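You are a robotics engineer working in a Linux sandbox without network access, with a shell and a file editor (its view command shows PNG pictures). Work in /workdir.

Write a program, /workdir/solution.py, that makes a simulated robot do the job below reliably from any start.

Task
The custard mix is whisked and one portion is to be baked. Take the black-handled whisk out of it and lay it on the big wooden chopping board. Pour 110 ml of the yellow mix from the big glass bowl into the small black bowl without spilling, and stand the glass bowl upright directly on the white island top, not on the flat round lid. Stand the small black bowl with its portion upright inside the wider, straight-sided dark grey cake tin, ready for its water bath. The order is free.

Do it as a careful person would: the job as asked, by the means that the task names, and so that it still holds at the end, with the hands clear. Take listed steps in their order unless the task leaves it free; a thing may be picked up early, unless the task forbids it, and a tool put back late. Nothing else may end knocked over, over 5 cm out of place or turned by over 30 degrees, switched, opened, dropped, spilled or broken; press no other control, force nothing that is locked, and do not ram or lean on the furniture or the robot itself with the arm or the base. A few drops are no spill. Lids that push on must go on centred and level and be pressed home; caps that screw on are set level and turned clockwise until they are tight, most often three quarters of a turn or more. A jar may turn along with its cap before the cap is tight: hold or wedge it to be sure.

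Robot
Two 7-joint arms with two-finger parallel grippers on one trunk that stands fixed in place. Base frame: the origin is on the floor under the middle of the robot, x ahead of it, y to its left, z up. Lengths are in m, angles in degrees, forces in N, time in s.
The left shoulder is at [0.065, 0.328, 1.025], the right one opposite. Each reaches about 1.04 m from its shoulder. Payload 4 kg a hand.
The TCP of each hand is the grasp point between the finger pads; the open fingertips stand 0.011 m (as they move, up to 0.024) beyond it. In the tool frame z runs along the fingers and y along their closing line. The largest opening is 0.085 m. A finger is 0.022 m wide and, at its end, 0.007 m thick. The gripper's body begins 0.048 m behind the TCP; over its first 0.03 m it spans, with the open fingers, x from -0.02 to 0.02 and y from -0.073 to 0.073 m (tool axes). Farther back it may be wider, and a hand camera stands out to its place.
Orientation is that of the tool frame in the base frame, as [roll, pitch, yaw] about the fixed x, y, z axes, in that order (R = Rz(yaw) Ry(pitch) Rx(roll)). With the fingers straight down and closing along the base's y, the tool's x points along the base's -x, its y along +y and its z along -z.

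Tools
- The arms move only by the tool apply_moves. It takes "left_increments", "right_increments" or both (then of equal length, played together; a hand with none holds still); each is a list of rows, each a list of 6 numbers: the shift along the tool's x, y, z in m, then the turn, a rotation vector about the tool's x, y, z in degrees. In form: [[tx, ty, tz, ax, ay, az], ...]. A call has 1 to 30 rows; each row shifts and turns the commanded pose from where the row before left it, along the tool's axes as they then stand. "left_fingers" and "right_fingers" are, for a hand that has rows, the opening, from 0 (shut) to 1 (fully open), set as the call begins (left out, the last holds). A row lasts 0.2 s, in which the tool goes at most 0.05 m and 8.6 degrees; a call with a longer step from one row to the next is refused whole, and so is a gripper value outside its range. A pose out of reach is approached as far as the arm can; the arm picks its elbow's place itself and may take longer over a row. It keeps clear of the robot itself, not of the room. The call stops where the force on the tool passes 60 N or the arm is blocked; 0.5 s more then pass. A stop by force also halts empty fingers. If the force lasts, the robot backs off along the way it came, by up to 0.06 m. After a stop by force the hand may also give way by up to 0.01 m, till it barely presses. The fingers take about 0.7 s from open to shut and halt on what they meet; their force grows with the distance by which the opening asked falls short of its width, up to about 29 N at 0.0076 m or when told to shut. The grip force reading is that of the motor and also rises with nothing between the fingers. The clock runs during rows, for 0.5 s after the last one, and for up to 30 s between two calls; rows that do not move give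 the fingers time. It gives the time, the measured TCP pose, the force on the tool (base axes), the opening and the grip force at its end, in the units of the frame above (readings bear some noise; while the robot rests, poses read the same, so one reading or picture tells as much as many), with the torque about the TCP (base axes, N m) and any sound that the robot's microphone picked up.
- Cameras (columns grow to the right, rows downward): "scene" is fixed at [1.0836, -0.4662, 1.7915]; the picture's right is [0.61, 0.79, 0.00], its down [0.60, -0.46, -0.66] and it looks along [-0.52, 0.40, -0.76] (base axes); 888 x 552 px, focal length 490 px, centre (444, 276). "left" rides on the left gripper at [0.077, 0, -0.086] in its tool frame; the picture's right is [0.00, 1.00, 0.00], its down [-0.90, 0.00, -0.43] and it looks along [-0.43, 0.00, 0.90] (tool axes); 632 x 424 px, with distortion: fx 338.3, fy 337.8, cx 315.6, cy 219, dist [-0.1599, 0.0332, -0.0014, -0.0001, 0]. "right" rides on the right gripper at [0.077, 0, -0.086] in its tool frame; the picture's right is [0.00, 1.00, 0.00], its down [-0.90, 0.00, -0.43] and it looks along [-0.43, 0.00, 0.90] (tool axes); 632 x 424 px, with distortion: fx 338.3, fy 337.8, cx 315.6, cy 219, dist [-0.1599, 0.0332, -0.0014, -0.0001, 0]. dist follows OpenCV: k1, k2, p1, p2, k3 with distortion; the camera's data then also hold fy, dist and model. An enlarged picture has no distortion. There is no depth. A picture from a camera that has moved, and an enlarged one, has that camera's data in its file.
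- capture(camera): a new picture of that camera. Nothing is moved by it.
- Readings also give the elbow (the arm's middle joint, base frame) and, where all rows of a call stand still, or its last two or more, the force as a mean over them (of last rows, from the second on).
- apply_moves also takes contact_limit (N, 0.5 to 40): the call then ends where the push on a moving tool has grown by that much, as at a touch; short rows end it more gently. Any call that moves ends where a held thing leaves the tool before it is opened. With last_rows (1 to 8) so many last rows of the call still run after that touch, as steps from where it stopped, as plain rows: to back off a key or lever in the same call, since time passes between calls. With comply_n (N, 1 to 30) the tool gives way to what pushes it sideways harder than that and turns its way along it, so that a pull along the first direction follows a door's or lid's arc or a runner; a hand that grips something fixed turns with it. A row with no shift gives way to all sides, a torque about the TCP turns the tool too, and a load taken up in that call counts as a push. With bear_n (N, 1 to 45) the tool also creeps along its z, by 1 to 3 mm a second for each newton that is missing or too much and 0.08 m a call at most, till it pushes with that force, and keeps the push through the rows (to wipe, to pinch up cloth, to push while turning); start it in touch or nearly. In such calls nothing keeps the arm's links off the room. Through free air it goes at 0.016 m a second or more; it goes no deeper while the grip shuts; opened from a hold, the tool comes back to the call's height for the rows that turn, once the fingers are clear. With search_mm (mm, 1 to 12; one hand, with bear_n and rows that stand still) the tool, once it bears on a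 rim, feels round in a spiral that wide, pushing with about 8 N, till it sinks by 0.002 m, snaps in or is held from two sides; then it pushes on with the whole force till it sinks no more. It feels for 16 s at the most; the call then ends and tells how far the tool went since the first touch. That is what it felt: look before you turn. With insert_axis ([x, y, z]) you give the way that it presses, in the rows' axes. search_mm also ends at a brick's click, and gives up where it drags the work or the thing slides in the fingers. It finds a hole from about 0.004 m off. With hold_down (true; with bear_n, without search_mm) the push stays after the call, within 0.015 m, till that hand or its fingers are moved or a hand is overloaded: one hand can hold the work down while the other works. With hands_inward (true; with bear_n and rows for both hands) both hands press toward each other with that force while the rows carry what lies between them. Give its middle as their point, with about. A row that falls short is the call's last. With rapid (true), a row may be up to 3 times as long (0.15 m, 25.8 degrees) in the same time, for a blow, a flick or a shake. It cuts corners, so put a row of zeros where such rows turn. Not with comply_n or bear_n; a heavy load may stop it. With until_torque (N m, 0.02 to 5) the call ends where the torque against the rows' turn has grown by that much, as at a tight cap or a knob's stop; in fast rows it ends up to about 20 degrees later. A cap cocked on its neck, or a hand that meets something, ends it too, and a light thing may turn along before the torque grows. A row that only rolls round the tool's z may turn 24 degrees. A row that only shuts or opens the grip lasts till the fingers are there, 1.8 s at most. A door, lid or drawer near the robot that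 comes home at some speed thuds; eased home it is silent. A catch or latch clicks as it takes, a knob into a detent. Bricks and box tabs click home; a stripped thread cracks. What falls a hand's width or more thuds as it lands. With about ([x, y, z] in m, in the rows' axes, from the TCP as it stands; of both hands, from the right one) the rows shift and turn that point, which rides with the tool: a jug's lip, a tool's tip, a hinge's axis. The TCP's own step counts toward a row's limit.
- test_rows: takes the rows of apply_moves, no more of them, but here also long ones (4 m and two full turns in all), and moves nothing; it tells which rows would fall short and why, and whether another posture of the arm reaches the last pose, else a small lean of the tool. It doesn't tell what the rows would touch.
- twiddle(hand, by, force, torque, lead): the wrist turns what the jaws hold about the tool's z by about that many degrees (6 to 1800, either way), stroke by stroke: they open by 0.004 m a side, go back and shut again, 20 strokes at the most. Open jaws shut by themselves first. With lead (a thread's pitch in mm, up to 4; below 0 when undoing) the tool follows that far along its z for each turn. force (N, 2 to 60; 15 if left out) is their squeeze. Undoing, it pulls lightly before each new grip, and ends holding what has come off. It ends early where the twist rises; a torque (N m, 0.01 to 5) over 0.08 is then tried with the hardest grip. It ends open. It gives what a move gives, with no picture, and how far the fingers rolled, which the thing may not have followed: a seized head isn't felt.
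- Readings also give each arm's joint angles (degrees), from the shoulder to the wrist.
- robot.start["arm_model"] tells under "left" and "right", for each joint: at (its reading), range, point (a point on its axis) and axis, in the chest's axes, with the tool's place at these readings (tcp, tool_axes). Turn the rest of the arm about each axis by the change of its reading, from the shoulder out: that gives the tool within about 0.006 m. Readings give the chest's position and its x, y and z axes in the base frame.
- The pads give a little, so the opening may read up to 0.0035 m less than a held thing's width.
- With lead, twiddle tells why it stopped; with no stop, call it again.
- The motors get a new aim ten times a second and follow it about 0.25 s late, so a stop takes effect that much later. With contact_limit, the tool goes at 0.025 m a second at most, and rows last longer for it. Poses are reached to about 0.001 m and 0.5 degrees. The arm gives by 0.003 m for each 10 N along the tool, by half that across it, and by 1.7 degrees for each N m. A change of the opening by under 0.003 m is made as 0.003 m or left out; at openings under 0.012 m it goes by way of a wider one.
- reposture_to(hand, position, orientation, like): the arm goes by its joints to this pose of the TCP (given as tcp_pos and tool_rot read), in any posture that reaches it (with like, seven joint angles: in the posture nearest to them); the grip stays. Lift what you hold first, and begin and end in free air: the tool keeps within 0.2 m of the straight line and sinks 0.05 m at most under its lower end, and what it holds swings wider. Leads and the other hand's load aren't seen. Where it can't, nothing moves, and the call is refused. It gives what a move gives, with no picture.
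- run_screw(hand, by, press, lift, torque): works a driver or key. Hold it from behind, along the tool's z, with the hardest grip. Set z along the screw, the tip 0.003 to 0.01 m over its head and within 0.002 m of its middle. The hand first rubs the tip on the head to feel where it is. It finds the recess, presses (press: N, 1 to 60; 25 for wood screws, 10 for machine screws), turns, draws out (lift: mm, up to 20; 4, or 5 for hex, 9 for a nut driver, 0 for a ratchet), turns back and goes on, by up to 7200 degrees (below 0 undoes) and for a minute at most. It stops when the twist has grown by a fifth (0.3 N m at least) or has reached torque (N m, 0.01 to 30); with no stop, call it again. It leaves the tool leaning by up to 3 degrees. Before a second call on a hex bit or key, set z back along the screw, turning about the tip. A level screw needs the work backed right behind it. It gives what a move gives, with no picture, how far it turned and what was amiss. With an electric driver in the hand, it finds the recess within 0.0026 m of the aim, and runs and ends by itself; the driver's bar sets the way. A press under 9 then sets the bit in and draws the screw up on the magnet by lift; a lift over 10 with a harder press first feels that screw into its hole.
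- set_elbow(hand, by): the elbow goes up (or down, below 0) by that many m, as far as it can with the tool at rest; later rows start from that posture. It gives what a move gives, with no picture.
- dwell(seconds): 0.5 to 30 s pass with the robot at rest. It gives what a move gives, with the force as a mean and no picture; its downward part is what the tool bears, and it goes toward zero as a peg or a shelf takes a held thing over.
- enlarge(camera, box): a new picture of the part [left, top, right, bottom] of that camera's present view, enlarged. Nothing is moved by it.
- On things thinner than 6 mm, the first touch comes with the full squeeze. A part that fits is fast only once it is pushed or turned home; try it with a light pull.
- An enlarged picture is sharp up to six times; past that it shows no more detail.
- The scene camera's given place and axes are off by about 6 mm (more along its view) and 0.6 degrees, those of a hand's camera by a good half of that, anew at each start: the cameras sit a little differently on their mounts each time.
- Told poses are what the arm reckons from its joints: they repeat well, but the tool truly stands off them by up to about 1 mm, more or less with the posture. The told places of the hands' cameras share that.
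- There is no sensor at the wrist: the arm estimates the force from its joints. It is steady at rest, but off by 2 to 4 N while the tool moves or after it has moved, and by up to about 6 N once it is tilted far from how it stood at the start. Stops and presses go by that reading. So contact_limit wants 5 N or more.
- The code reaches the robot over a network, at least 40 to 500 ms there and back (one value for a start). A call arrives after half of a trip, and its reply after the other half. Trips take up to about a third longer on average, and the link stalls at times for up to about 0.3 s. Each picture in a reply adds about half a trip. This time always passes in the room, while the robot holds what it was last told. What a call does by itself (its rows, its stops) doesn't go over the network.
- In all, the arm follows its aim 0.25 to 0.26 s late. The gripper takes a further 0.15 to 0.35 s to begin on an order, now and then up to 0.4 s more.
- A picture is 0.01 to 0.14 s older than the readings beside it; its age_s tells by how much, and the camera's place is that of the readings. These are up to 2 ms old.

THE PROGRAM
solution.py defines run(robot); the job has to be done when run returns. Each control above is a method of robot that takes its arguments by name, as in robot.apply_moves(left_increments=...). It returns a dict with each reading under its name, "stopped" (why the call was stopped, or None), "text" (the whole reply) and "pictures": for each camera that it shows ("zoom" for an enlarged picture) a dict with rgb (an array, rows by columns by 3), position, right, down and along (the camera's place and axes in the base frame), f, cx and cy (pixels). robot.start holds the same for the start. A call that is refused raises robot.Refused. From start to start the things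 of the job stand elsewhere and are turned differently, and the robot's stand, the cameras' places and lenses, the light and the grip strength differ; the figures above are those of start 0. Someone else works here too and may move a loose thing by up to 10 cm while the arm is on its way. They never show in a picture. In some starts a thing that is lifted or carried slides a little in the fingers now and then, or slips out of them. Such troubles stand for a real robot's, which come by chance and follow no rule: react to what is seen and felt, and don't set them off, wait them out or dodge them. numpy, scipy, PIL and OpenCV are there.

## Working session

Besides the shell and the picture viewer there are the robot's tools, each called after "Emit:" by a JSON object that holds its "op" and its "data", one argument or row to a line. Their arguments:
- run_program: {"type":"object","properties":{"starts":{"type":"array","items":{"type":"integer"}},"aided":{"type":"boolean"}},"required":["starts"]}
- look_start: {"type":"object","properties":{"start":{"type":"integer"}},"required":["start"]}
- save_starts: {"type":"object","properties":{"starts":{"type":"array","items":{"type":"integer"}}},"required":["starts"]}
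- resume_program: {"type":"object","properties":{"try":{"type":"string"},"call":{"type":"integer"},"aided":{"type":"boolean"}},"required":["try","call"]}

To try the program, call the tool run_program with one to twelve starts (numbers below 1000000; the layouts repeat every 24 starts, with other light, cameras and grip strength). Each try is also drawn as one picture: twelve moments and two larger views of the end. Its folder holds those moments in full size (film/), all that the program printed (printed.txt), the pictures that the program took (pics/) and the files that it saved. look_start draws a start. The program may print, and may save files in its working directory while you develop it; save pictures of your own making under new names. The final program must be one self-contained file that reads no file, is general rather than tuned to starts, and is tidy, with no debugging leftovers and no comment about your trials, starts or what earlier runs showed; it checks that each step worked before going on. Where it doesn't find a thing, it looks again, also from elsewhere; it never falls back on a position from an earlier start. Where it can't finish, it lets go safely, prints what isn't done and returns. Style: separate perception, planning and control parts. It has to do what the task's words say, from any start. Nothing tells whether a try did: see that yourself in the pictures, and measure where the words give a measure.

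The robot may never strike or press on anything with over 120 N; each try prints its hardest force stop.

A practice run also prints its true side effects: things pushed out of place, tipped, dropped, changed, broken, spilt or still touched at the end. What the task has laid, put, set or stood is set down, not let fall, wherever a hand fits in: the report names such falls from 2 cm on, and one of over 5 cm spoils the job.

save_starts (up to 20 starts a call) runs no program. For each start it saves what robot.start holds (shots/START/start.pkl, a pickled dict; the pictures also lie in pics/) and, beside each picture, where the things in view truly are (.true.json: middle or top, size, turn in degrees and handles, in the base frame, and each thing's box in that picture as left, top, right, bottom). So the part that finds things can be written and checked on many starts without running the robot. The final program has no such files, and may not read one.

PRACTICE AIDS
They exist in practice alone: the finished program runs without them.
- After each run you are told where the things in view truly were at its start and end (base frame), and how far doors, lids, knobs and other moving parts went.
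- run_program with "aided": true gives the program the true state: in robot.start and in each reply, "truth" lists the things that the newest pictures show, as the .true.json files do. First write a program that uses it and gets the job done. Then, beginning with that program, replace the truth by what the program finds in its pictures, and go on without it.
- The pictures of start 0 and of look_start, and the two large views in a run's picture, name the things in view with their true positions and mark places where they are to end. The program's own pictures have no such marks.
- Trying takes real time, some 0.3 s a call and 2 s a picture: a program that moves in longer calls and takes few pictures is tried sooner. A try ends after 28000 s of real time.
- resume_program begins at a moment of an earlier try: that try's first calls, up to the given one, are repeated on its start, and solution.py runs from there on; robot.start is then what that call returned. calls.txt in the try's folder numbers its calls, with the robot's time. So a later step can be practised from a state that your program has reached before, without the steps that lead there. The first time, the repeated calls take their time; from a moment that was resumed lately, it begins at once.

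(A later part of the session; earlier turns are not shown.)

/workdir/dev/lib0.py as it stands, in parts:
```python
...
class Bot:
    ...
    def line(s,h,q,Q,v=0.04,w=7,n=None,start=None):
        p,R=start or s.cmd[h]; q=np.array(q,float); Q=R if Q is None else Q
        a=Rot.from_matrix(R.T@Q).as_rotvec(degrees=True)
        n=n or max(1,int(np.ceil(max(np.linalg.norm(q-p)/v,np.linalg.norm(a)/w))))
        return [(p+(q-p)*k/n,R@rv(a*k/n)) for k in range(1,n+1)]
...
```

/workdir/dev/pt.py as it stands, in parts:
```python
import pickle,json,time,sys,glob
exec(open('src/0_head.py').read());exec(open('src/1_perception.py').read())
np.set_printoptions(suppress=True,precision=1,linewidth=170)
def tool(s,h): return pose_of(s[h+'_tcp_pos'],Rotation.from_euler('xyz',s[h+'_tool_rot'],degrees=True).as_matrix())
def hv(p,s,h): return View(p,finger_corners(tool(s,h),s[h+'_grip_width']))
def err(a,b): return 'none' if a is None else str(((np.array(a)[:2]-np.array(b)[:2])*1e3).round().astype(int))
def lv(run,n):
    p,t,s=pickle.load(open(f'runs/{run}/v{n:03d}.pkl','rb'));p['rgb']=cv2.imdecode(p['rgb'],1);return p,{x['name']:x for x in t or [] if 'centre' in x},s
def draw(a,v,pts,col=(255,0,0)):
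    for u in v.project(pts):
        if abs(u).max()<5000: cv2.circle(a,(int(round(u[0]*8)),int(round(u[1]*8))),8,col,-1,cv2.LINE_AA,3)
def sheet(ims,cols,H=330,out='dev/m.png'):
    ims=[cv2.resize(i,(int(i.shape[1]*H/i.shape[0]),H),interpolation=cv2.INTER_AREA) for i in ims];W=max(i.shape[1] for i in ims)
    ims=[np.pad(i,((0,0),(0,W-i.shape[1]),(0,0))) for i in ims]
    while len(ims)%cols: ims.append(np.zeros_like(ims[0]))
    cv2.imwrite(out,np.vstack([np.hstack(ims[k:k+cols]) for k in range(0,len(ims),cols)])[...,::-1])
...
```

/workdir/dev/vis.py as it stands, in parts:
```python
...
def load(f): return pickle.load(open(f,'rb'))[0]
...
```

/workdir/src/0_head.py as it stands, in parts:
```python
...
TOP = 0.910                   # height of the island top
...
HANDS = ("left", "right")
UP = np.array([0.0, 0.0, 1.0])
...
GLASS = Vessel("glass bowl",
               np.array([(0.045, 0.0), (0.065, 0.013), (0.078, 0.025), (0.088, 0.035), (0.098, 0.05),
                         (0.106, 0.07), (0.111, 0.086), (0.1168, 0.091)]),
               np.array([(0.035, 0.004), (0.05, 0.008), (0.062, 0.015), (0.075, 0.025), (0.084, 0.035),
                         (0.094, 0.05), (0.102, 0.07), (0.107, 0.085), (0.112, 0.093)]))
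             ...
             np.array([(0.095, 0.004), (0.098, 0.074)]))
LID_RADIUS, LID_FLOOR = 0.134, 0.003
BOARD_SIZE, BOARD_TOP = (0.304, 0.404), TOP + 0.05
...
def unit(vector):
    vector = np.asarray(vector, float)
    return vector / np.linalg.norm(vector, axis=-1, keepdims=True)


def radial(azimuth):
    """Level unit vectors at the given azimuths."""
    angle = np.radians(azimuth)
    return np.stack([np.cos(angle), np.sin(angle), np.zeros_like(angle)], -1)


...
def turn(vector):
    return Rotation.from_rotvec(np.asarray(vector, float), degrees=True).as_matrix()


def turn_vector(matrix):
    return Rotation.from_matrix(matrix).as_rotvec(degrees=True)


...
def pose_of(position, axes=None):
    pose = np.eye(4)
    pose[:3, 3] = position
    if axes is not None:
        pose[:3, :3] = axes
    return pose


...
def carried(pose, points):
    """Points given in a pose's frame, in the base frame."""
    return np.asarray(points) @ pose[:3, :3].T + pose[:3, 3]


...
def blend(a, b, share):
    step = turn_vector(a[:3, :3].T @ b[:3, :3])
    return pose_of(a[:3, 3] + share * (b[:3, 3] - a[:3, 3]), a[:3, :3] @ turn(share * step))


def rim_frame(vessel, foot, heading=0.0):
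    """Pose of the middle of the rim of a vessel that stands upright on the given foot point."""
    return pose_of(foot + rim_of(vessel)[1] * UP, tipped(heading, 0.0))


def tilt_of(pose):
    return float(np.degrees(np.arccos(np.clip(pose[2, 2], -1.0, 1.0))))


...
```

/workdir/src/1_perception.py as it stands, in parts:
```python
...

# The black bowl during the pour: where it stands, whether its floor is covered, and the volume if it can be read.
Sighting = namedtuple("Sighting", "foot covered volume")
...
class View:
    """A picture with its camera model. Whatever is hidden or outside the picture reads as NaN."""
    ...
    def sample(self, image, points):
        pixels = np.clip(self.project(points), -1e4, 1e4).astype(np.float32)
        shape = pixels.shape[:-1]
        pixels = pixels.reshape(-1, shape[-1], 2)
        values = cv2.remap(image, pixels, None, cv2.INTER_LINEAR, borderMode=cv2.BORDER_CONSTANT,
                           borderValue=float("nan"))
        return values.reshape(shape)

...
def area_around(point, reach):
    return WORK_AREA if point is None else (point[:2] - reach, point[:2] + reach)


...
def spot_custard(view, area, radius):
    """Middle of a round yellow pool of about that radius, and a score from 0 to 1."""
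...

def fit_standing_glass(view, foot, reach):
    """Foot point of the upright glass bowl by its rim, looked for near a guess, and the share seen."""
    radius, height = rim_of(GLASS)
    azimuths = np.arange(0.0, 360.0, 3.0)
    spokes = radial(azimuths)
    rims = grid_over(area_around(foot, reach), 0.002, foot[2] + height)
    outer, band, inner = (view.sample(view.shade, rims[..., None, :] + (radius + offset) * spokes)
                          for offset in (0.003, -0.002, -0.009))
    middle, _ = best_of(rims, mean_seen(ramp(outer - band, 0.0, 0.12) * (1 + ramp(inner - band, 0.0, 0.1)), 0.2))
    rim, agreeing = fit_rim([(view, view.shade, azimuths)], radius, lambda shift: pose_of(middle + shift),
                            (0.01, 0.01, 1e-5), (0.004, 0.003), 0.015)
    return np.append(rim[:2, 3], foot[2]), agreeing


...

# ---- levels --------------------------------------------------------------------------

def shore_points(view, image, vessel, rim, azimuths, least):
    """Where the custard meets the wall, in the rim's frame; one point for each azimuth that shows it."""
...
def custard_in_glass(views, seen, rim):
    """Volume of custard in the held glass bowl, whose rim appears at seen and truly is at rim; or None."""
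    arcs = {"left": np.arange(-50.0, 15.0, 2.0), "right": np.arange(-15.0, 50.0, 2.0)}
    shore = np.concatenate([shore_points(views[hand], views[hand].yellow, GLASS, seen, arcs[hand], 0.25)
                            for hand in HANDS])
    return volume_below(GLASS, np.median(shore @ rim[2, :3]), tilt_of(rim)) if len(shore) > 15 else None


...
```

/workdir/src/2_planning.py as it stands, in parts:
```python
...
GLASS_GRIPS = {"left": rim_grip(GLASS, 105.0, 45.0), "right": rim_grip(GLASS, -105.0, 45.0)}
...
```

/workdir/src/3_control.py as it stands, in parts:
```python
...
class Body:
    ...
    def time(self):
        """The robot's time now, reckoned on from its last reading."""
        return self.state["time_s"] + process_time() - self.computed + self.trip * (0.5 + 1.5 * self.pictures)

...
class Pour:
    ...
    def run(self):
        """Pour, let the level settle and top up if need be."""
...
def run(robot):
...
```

View /workdir/dev/m.png

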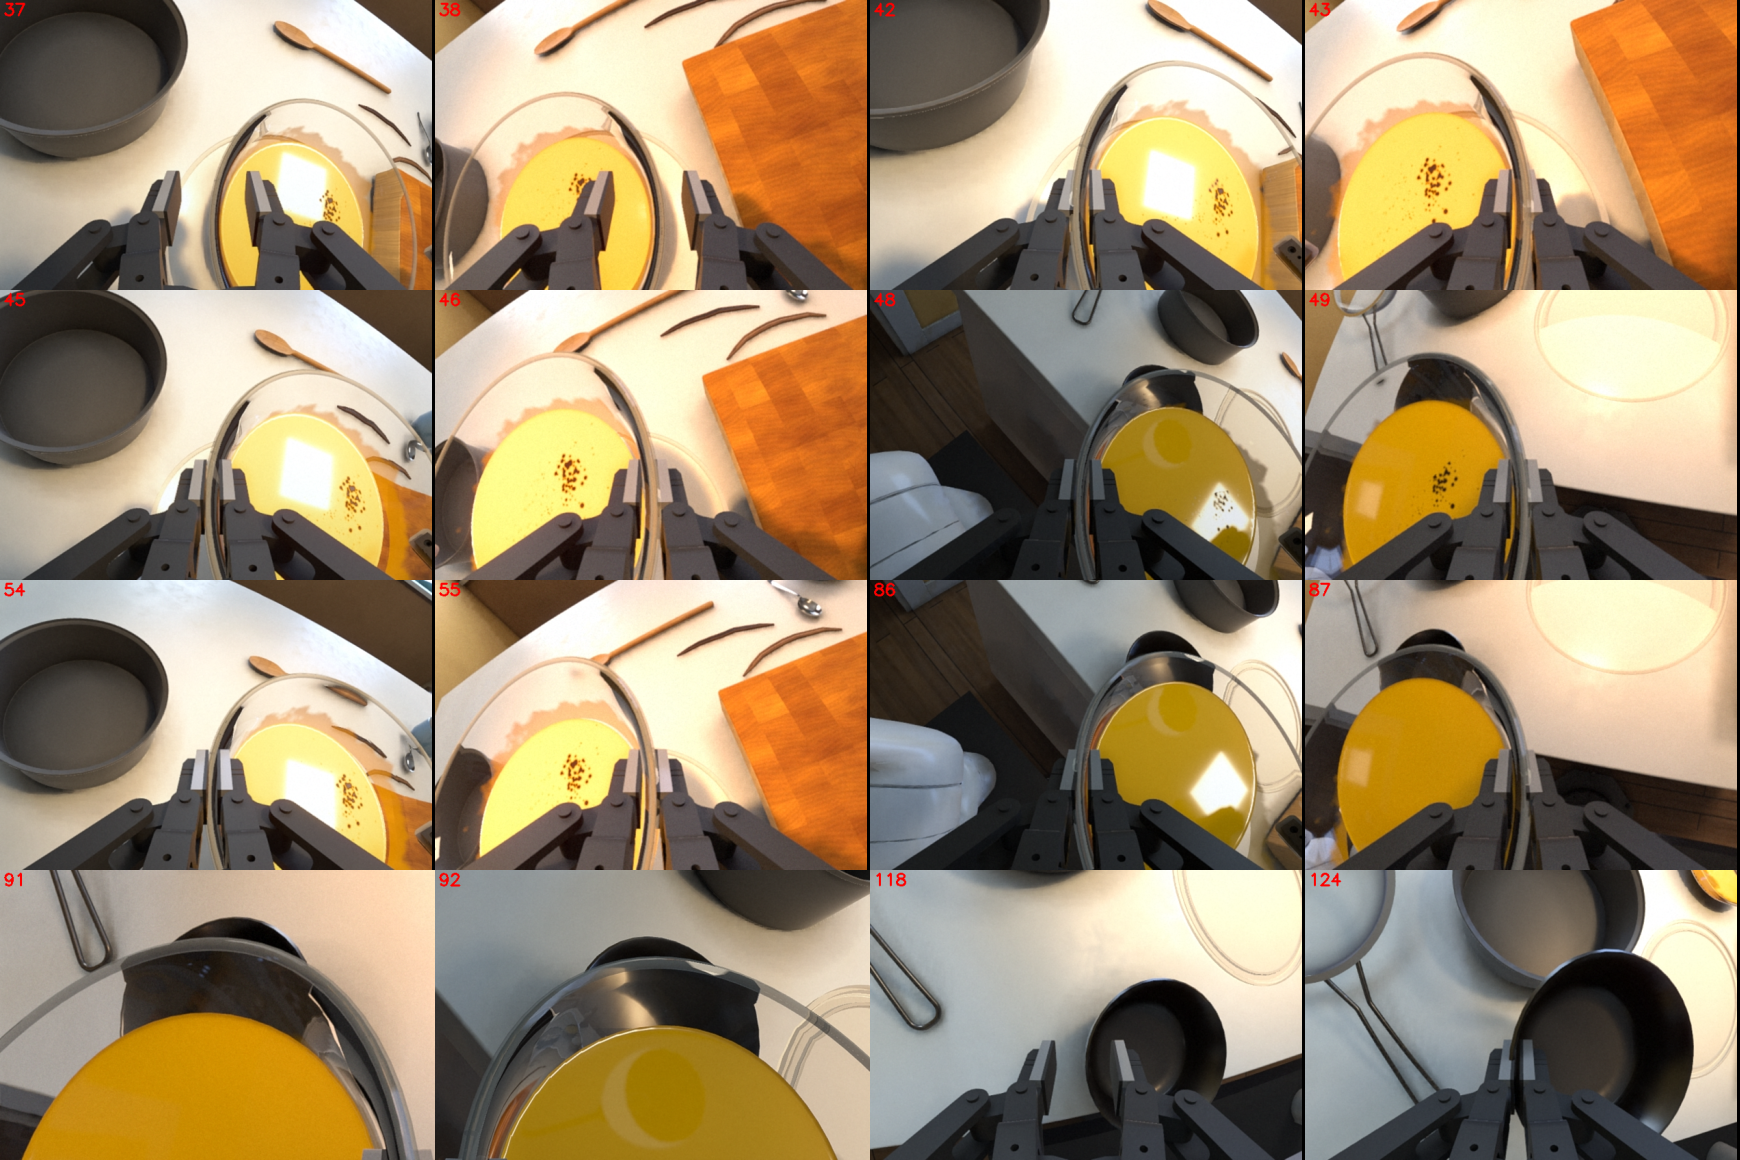

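```bash
cd /workdir; python3 - <<'E'
p=open('src/1_perception.py').read()
a=p.index('def fit_standing_glass');b=p.index('# ---- levels')
p=p[:a]+'''def bead_strengths(view, rim, azimuths, offsets, blur):
    """How much like the glass bowl's thin rim the picture looks, at offsets across the rim's expected line."""
    points = carried(rim, BEAD[0] * radial(azimuths) + BEAD[1] * UP)
    normals = unit(np.cross(radial(azimuths + 90.0) @ rim[:3, :3].T, points - view.origin))
    step = offsets[1] - offsets[0]
    profile = view.sample(view.shade, points[:, None] + offsets[:, None] * normals[:, None])
    profile = gaussian_filter1d(profile, 0.001 / step, axis=1)
    inner, outer = (np.roll(profile, side * round(0.005 / step), axis=1) - profile for side in (1, -1))
    ridge = np.nan_to_num(np.maximum(np.minimum(inner, outer), -np.maximum(inner, outer)))
    ridge = np.maximum(ridge, 0.0)
    ridge /= gaussian_filter1d(ridge, 0.002 / step, axis=1) + 0.03
    return gaussian_filter1d(ridge, blur / step, axis=1), points, normals


def fit_glass_rim(sights, rim, spans):
    """Pose of the glass bowl's rim near a guess, and how well the pictures bear it out.

    sights are (view, azimuths); spans tell how far it may be off along its x, y and z and about its x and y.
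    """
    spans = np.asarray(spans, float)
    count = {2: 31, 3: 17, 4: 11, 5: 9}[np.count_nonzero(spans)]
    grid = np.stack(np.meshgrid(*(np.linspace(-1, 1, count) if span else [0.0] for span in spans)), -1).reshape(-1, 5)
    offsets = np.arange(-0.045, 0.045, 0.0004)
    moved = np.zeros(5)
    for scale, blur in ((1.0, 0.0015), (0.4, 0.0008), (0.15, 0.0004)):
        trials = grid * scale * spans
        support = 0.0
        for view, azimuths in sights:
            strengths, points, normals = bead_strengths(view, rim, azimuths, offsets, blur)
            levers = np.column_stack([normals @ rim[:3, :3],
                                      np.radians(np.cross(points - rim[:3, 3], normals) @ rim[:3, :2])])
            cells = np.clip((trials @ levers.T - offsets[0]) / 0.0004 + 0.5, 0, len(offsets) - 1).astype(int)
            support = support + strengths[np.arange(len(azimuths)), cells].mean(1) / len(sights)
        best = np.argmax(support - 0.02 * ((moved + grid * scale) ** 2).sum(1))
        moved += grid[best] * scale
        rim = rim @ pose_of(trials[best, :3], turn([*trials[best, 3:], 0.0]))
    return rim, float(support[best])


def find_glass(view, near=None, reach=0.15):
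    """Foot point of the standing glass bowl, or None."""
    pool, score = spot_custard(view, area_around(near, reach), 0.087)
    if score < 0.3:
        return None
    foot = np.append(pool[:2], TOP + LID_FLOOR)
    rim, support = fit_glass_rim([(view, np.arange(0.0, 360.0, 4.0))], rim_frame(GLASS, foot), (0.03, 0.03, 0, 0, 0))
    return np.append(rim[:2, 3], foot[2]) if support > 0.25 else None


'''+p[b:]
p=p.replace('''LID_RADIUS''','LID_RADIUS')
p=p.replace('''# The black bowl during the pour''','''BEAD = (0.1140, -0.001)       # radius of the middle of the glass bowl's rim, and its height over the rim's frame
FRONT_ARCS = {"left": np.arange(-90.0, 60.0, 3.0), "right": np.arange(-57.0, 91.0, 3.0)}

# The black bowl during the pour''')
open('src/1_perception.py','w').write(p)
E
cat > dev/t16.py <<'E'
exec(open('dev/pt.py').read());exec(open('src/2_planning.py').read())
np.set_printoptions(precision=1)
def mm(x): return (np.asarray(x)*1e3).round(1)
for i in range(12):
    s=pickle.load(open(f'shots/{i}/start.pkl','rb'));T={x['name']:x.get('centre') for x in json.load(open(f'shots/{i}/pics/000_scene.true.json'))['things']};g=np.array(T['glass mixing bowl'])
    o=[]
    for c in('scene','left','right'):
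        v=View(s['pictures'][c]) if c=='scene' else hv(s['pictures'][c],s,c)
        p,sc=spot_custard(v,area_around(g,.15),.087);r,su=fit_glass_rim([(v,np.arange(0,360,4.))],rim_frame(GLASS,np.append(p[:2],.913)),(.03,.03,0,0,0))
        o.append(f'{c} {sc:.2f} {err(p,g)} {su:.2f} {err(r[:3,3],g)}')
    print(i,*o,sep=' | ')
ims=[]
for run,pre,held in(('009_start0',37,(42,45,48)),('009_start6',37,(42,45,48,54)),('009_start6',75,(80,83,86,96))):
    V={};R={};off={}
    for k,h in enumerate(HANDS):
        p,T,s=lv(run,pre+k);V[h]=hv(p,s,h);g=np.array(T['glass mixing bowl']['centre']);true=pose_of(g+[0,0,.0445])
        R[h],su=fit_glass_rim([(V[h],FRONT_ARCS[h])],pose_of(true[:3,3]+[.008,-.006,0]),(.022,.022,.01,0,0))
        print(run,h,mm(R[h][:3,3]-true[:3,3]),'%.2f'%su)
    m=np.append((R['left'][:2,3]+R['right'][:2,3])/2,true[2,3])
    for h in HANDS: off[h]=tool(s,h)[:3,:3].T@(m-R[h][:3,3])
    for n in held:
        for k,h in enumerate(HANDS):
            p,T,s=lv(run,n+k);V[h]=hv(p,s,h);V[h].origin=V[h].origin+tool(s,h)[:3,:3]@off[h]
        nom=blend(*[tool(s,h)@np.linalg.inv(GLASS_GRIPS[h]) for h in HANDS],.5)
        t0=time.time();r,su=fit_glass_rim([(V[h],FRONT_ARCS[h]) for h in HANDS],nom@pose_of([0,0,-.004],turn([0,2,0])),(.009,.004,.009,5,7));t0=time.time()-t0
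        t=T['glass mixing bowl'];rel=np.linalg.inv(nom)@r
        print('  ',n,'in hand',mm(rel[:3,3]),turn_vector(rel[:3,:3]),'err',mm(carried(r,[0,0,-.0445])-t['centre']),'tilt %.1f'%tilt_of(r),t['tilt'],'sup %.2f'%su,'vol',custard_in_glass(V,r,r),'%.2fs'%t0)
        if run[-1]=='6' and pre==37:
          for h in HANDS:
            a=V[h].rgb.astype(np.uint8).copy();draw(a,V[h],carried(r,BEAD[0]*radial(FRONT_ARCS[h])+BEAD[1]*UP));draw(a,V[h],carried(r,shore_points(V[h],V[h].yellow,GLASS,r,np.arange(-50,50,2.),.25)),(0,0,255));ims.append(a)
sheet(ims,4,300)
E
python3 dev/t16.py
```

```text
0 | scene 0.96 [-6 10] 0.73 [2 7] | left 0.24 [-46  42] 0.12 [-76  30] | right 0.51 [ -6 -30] 0.27 [-5  1]
1 | scene 0.98 [-14  -6] 0.84 [-10  -8] | left 0.27 [-14  18] 0.21 [ 0 -1] | right 0.59 [-14 -38] 0.32 [-2 -4]
2 | scene 0.77 [ 18 -22] 0.66 [  8 -32] | left 0.51 [-14  10] 0.33 [-13  -1] | right 0.69 [ -6 -14] 0.64 [ 3 -3]
3 | scene 0.95 [-6 26] 0.70 [-4 20] | left 0.32 [-6 18] 0.35 [-7 -1] | right 0.81 [  2 -14] 0.59 [-5  1]
4 | scene 0.72 [ 2 10] 0.58 [3 7] | left 0.23 [-46  26] 0.09 [-31  -4] | right 0.53 [ -6 -30] 0.32 [-3  0]
5 | scene 0.92 [10 -6] 0.70 [ 9 -3] | left 0.24 [ 2 10] 0.11 [-12   0] | right 0.76 [ 18 -14] 0.34 [6 3]
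6 | scene 0.91 [-14  10] 0.78 [-7  6] | left 0.50 [-6 18] 0.36 [-8 -3] | right 0.85 [ 2 -6] 0.62 [ 0 -2]
7 | scene 0.92 [-22  18] 0.66 [-16  16] | left 0.25 [-6 10] 0.23 [-9  4] | right 0.51 [  2 -22] 0.29 [-2  2]
8 | scene 0.80 [-14 -22] 0.61 [-10  -4] | left 0.49 [10 10] 0.36 [-3 -1] | right 0.66 [ 26 -14] 0.51 [6 0]
9 | scene 0.78 [-14   2] 0.53 [-7 -2] | left 0.35 [-22  18] 0.19 [-11  -2] | right 0.46 [-14 -22] 0.27 [-7  5]
10 | scene 0.86 [ -6 -22] 0.60 [ -5 -16] | left 0.37 [ 2 10] 0.20 [-11  -7] | right 0.73 [ 18 -22] 0.29 [ 5 -2]
11 | scene 0.93 [-6 -6] 0.65 [  4 -16] | left 0.31 [-14  10] 0.19 [-7 14] | right 0.87 [ 10 -14] 0.61 [ 0 -2]
009_start0 left [ 7.7 -7.  -6.2] 1.00
009_start0 right [ 4.3  4.5 -0.8] 1.26
   42 in hand [ 7.  -1.1 -2.7] [-1.  -0.3  0. ] err [ 8.7 -1.6 -1.6] tilt 1.2 1 sup 0.77 vol 471.68450679003774 0.48s
   45 in hand [ 6.1  0.2 -2.1] [-1.7  0.9  0. ] err [ 8.1 -1.  -1.4] tilt 2.7 3 sup 0.67 vol 478.475394646685 0.35s
   48 in hand [ 1.3 -3.3 -5.4] [-1.6  3.7  0. ] err [ 4.5 -3.2 -1.3] tilt 18.1 19 sup 0.82 vol 499.6796272378433 0.37s
009_start6 left [2.9 0.7 0. ] 0.99
009_start6 right [2.4 2.9 8.7] 1.22
   42 in hand [ 2.5  0.7 -3. ] [-0.2  1.3  0. ] err [ 4.7  1.6 -2.7] tilt 1.1 2 sup 0.77 vol 577.7777437226202 0.36s
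   45 in hand [  1.7  -0.6 -10.4] [-4.2  4.4  0.1] err [ 4.9  2.5 -1.6] tilt 6.9 7 sup 0.68 vol 608.5435405146533 0.35s
   48 in hand [ 6.5  2.1 -7.9] [-3.9  6.8 -0.1] err [4.  9.2 0.5] tilt 12.1 10 sup 0.68 vol 526.6566524771654 0.36s
   54 in hand [ -2.3  -2.6 -14.4] [-4.9  9.7  0. ] err [2.4 1.9 2.4] tilt 3.4 4 sup 0.59 vol 598.7533921691397 0.36s
009_start6 left [ 7.9 -3.1 -4.5] 1.12
009_start6 right [4.6 3.2 7.8] 1.25
   80 in hand [ 5.1  0.4 -1.2] [-0.3  3.3  0. ] err [6.  0.7 3.4] tilt 2.7 1 sup 0.90 vol 547.5014281465333 0.36s
   83 in hand [6.1 1.8 0. ] [-1.4  4.   0. ] err [7.1 1.3 3.1] tilt 4.7 2 sup 0.72 vol 510.44873114106485 0.35s
   86 in hand [ 6.5  0.9 -8. ] [-1.3  5.5  0. ] err [ 6.2  4.8 -2.7] tilt 17.7 17 sup 0.77 vol 603.4237486056657 0.35s
   96 in hand [ 5.   1.  -8.3] [-1.1  7.8  0. ] err [7.1 1.5 1.5] tilt 5.5 4 sup 0.78 vol 564.977322167008 0.35s
```

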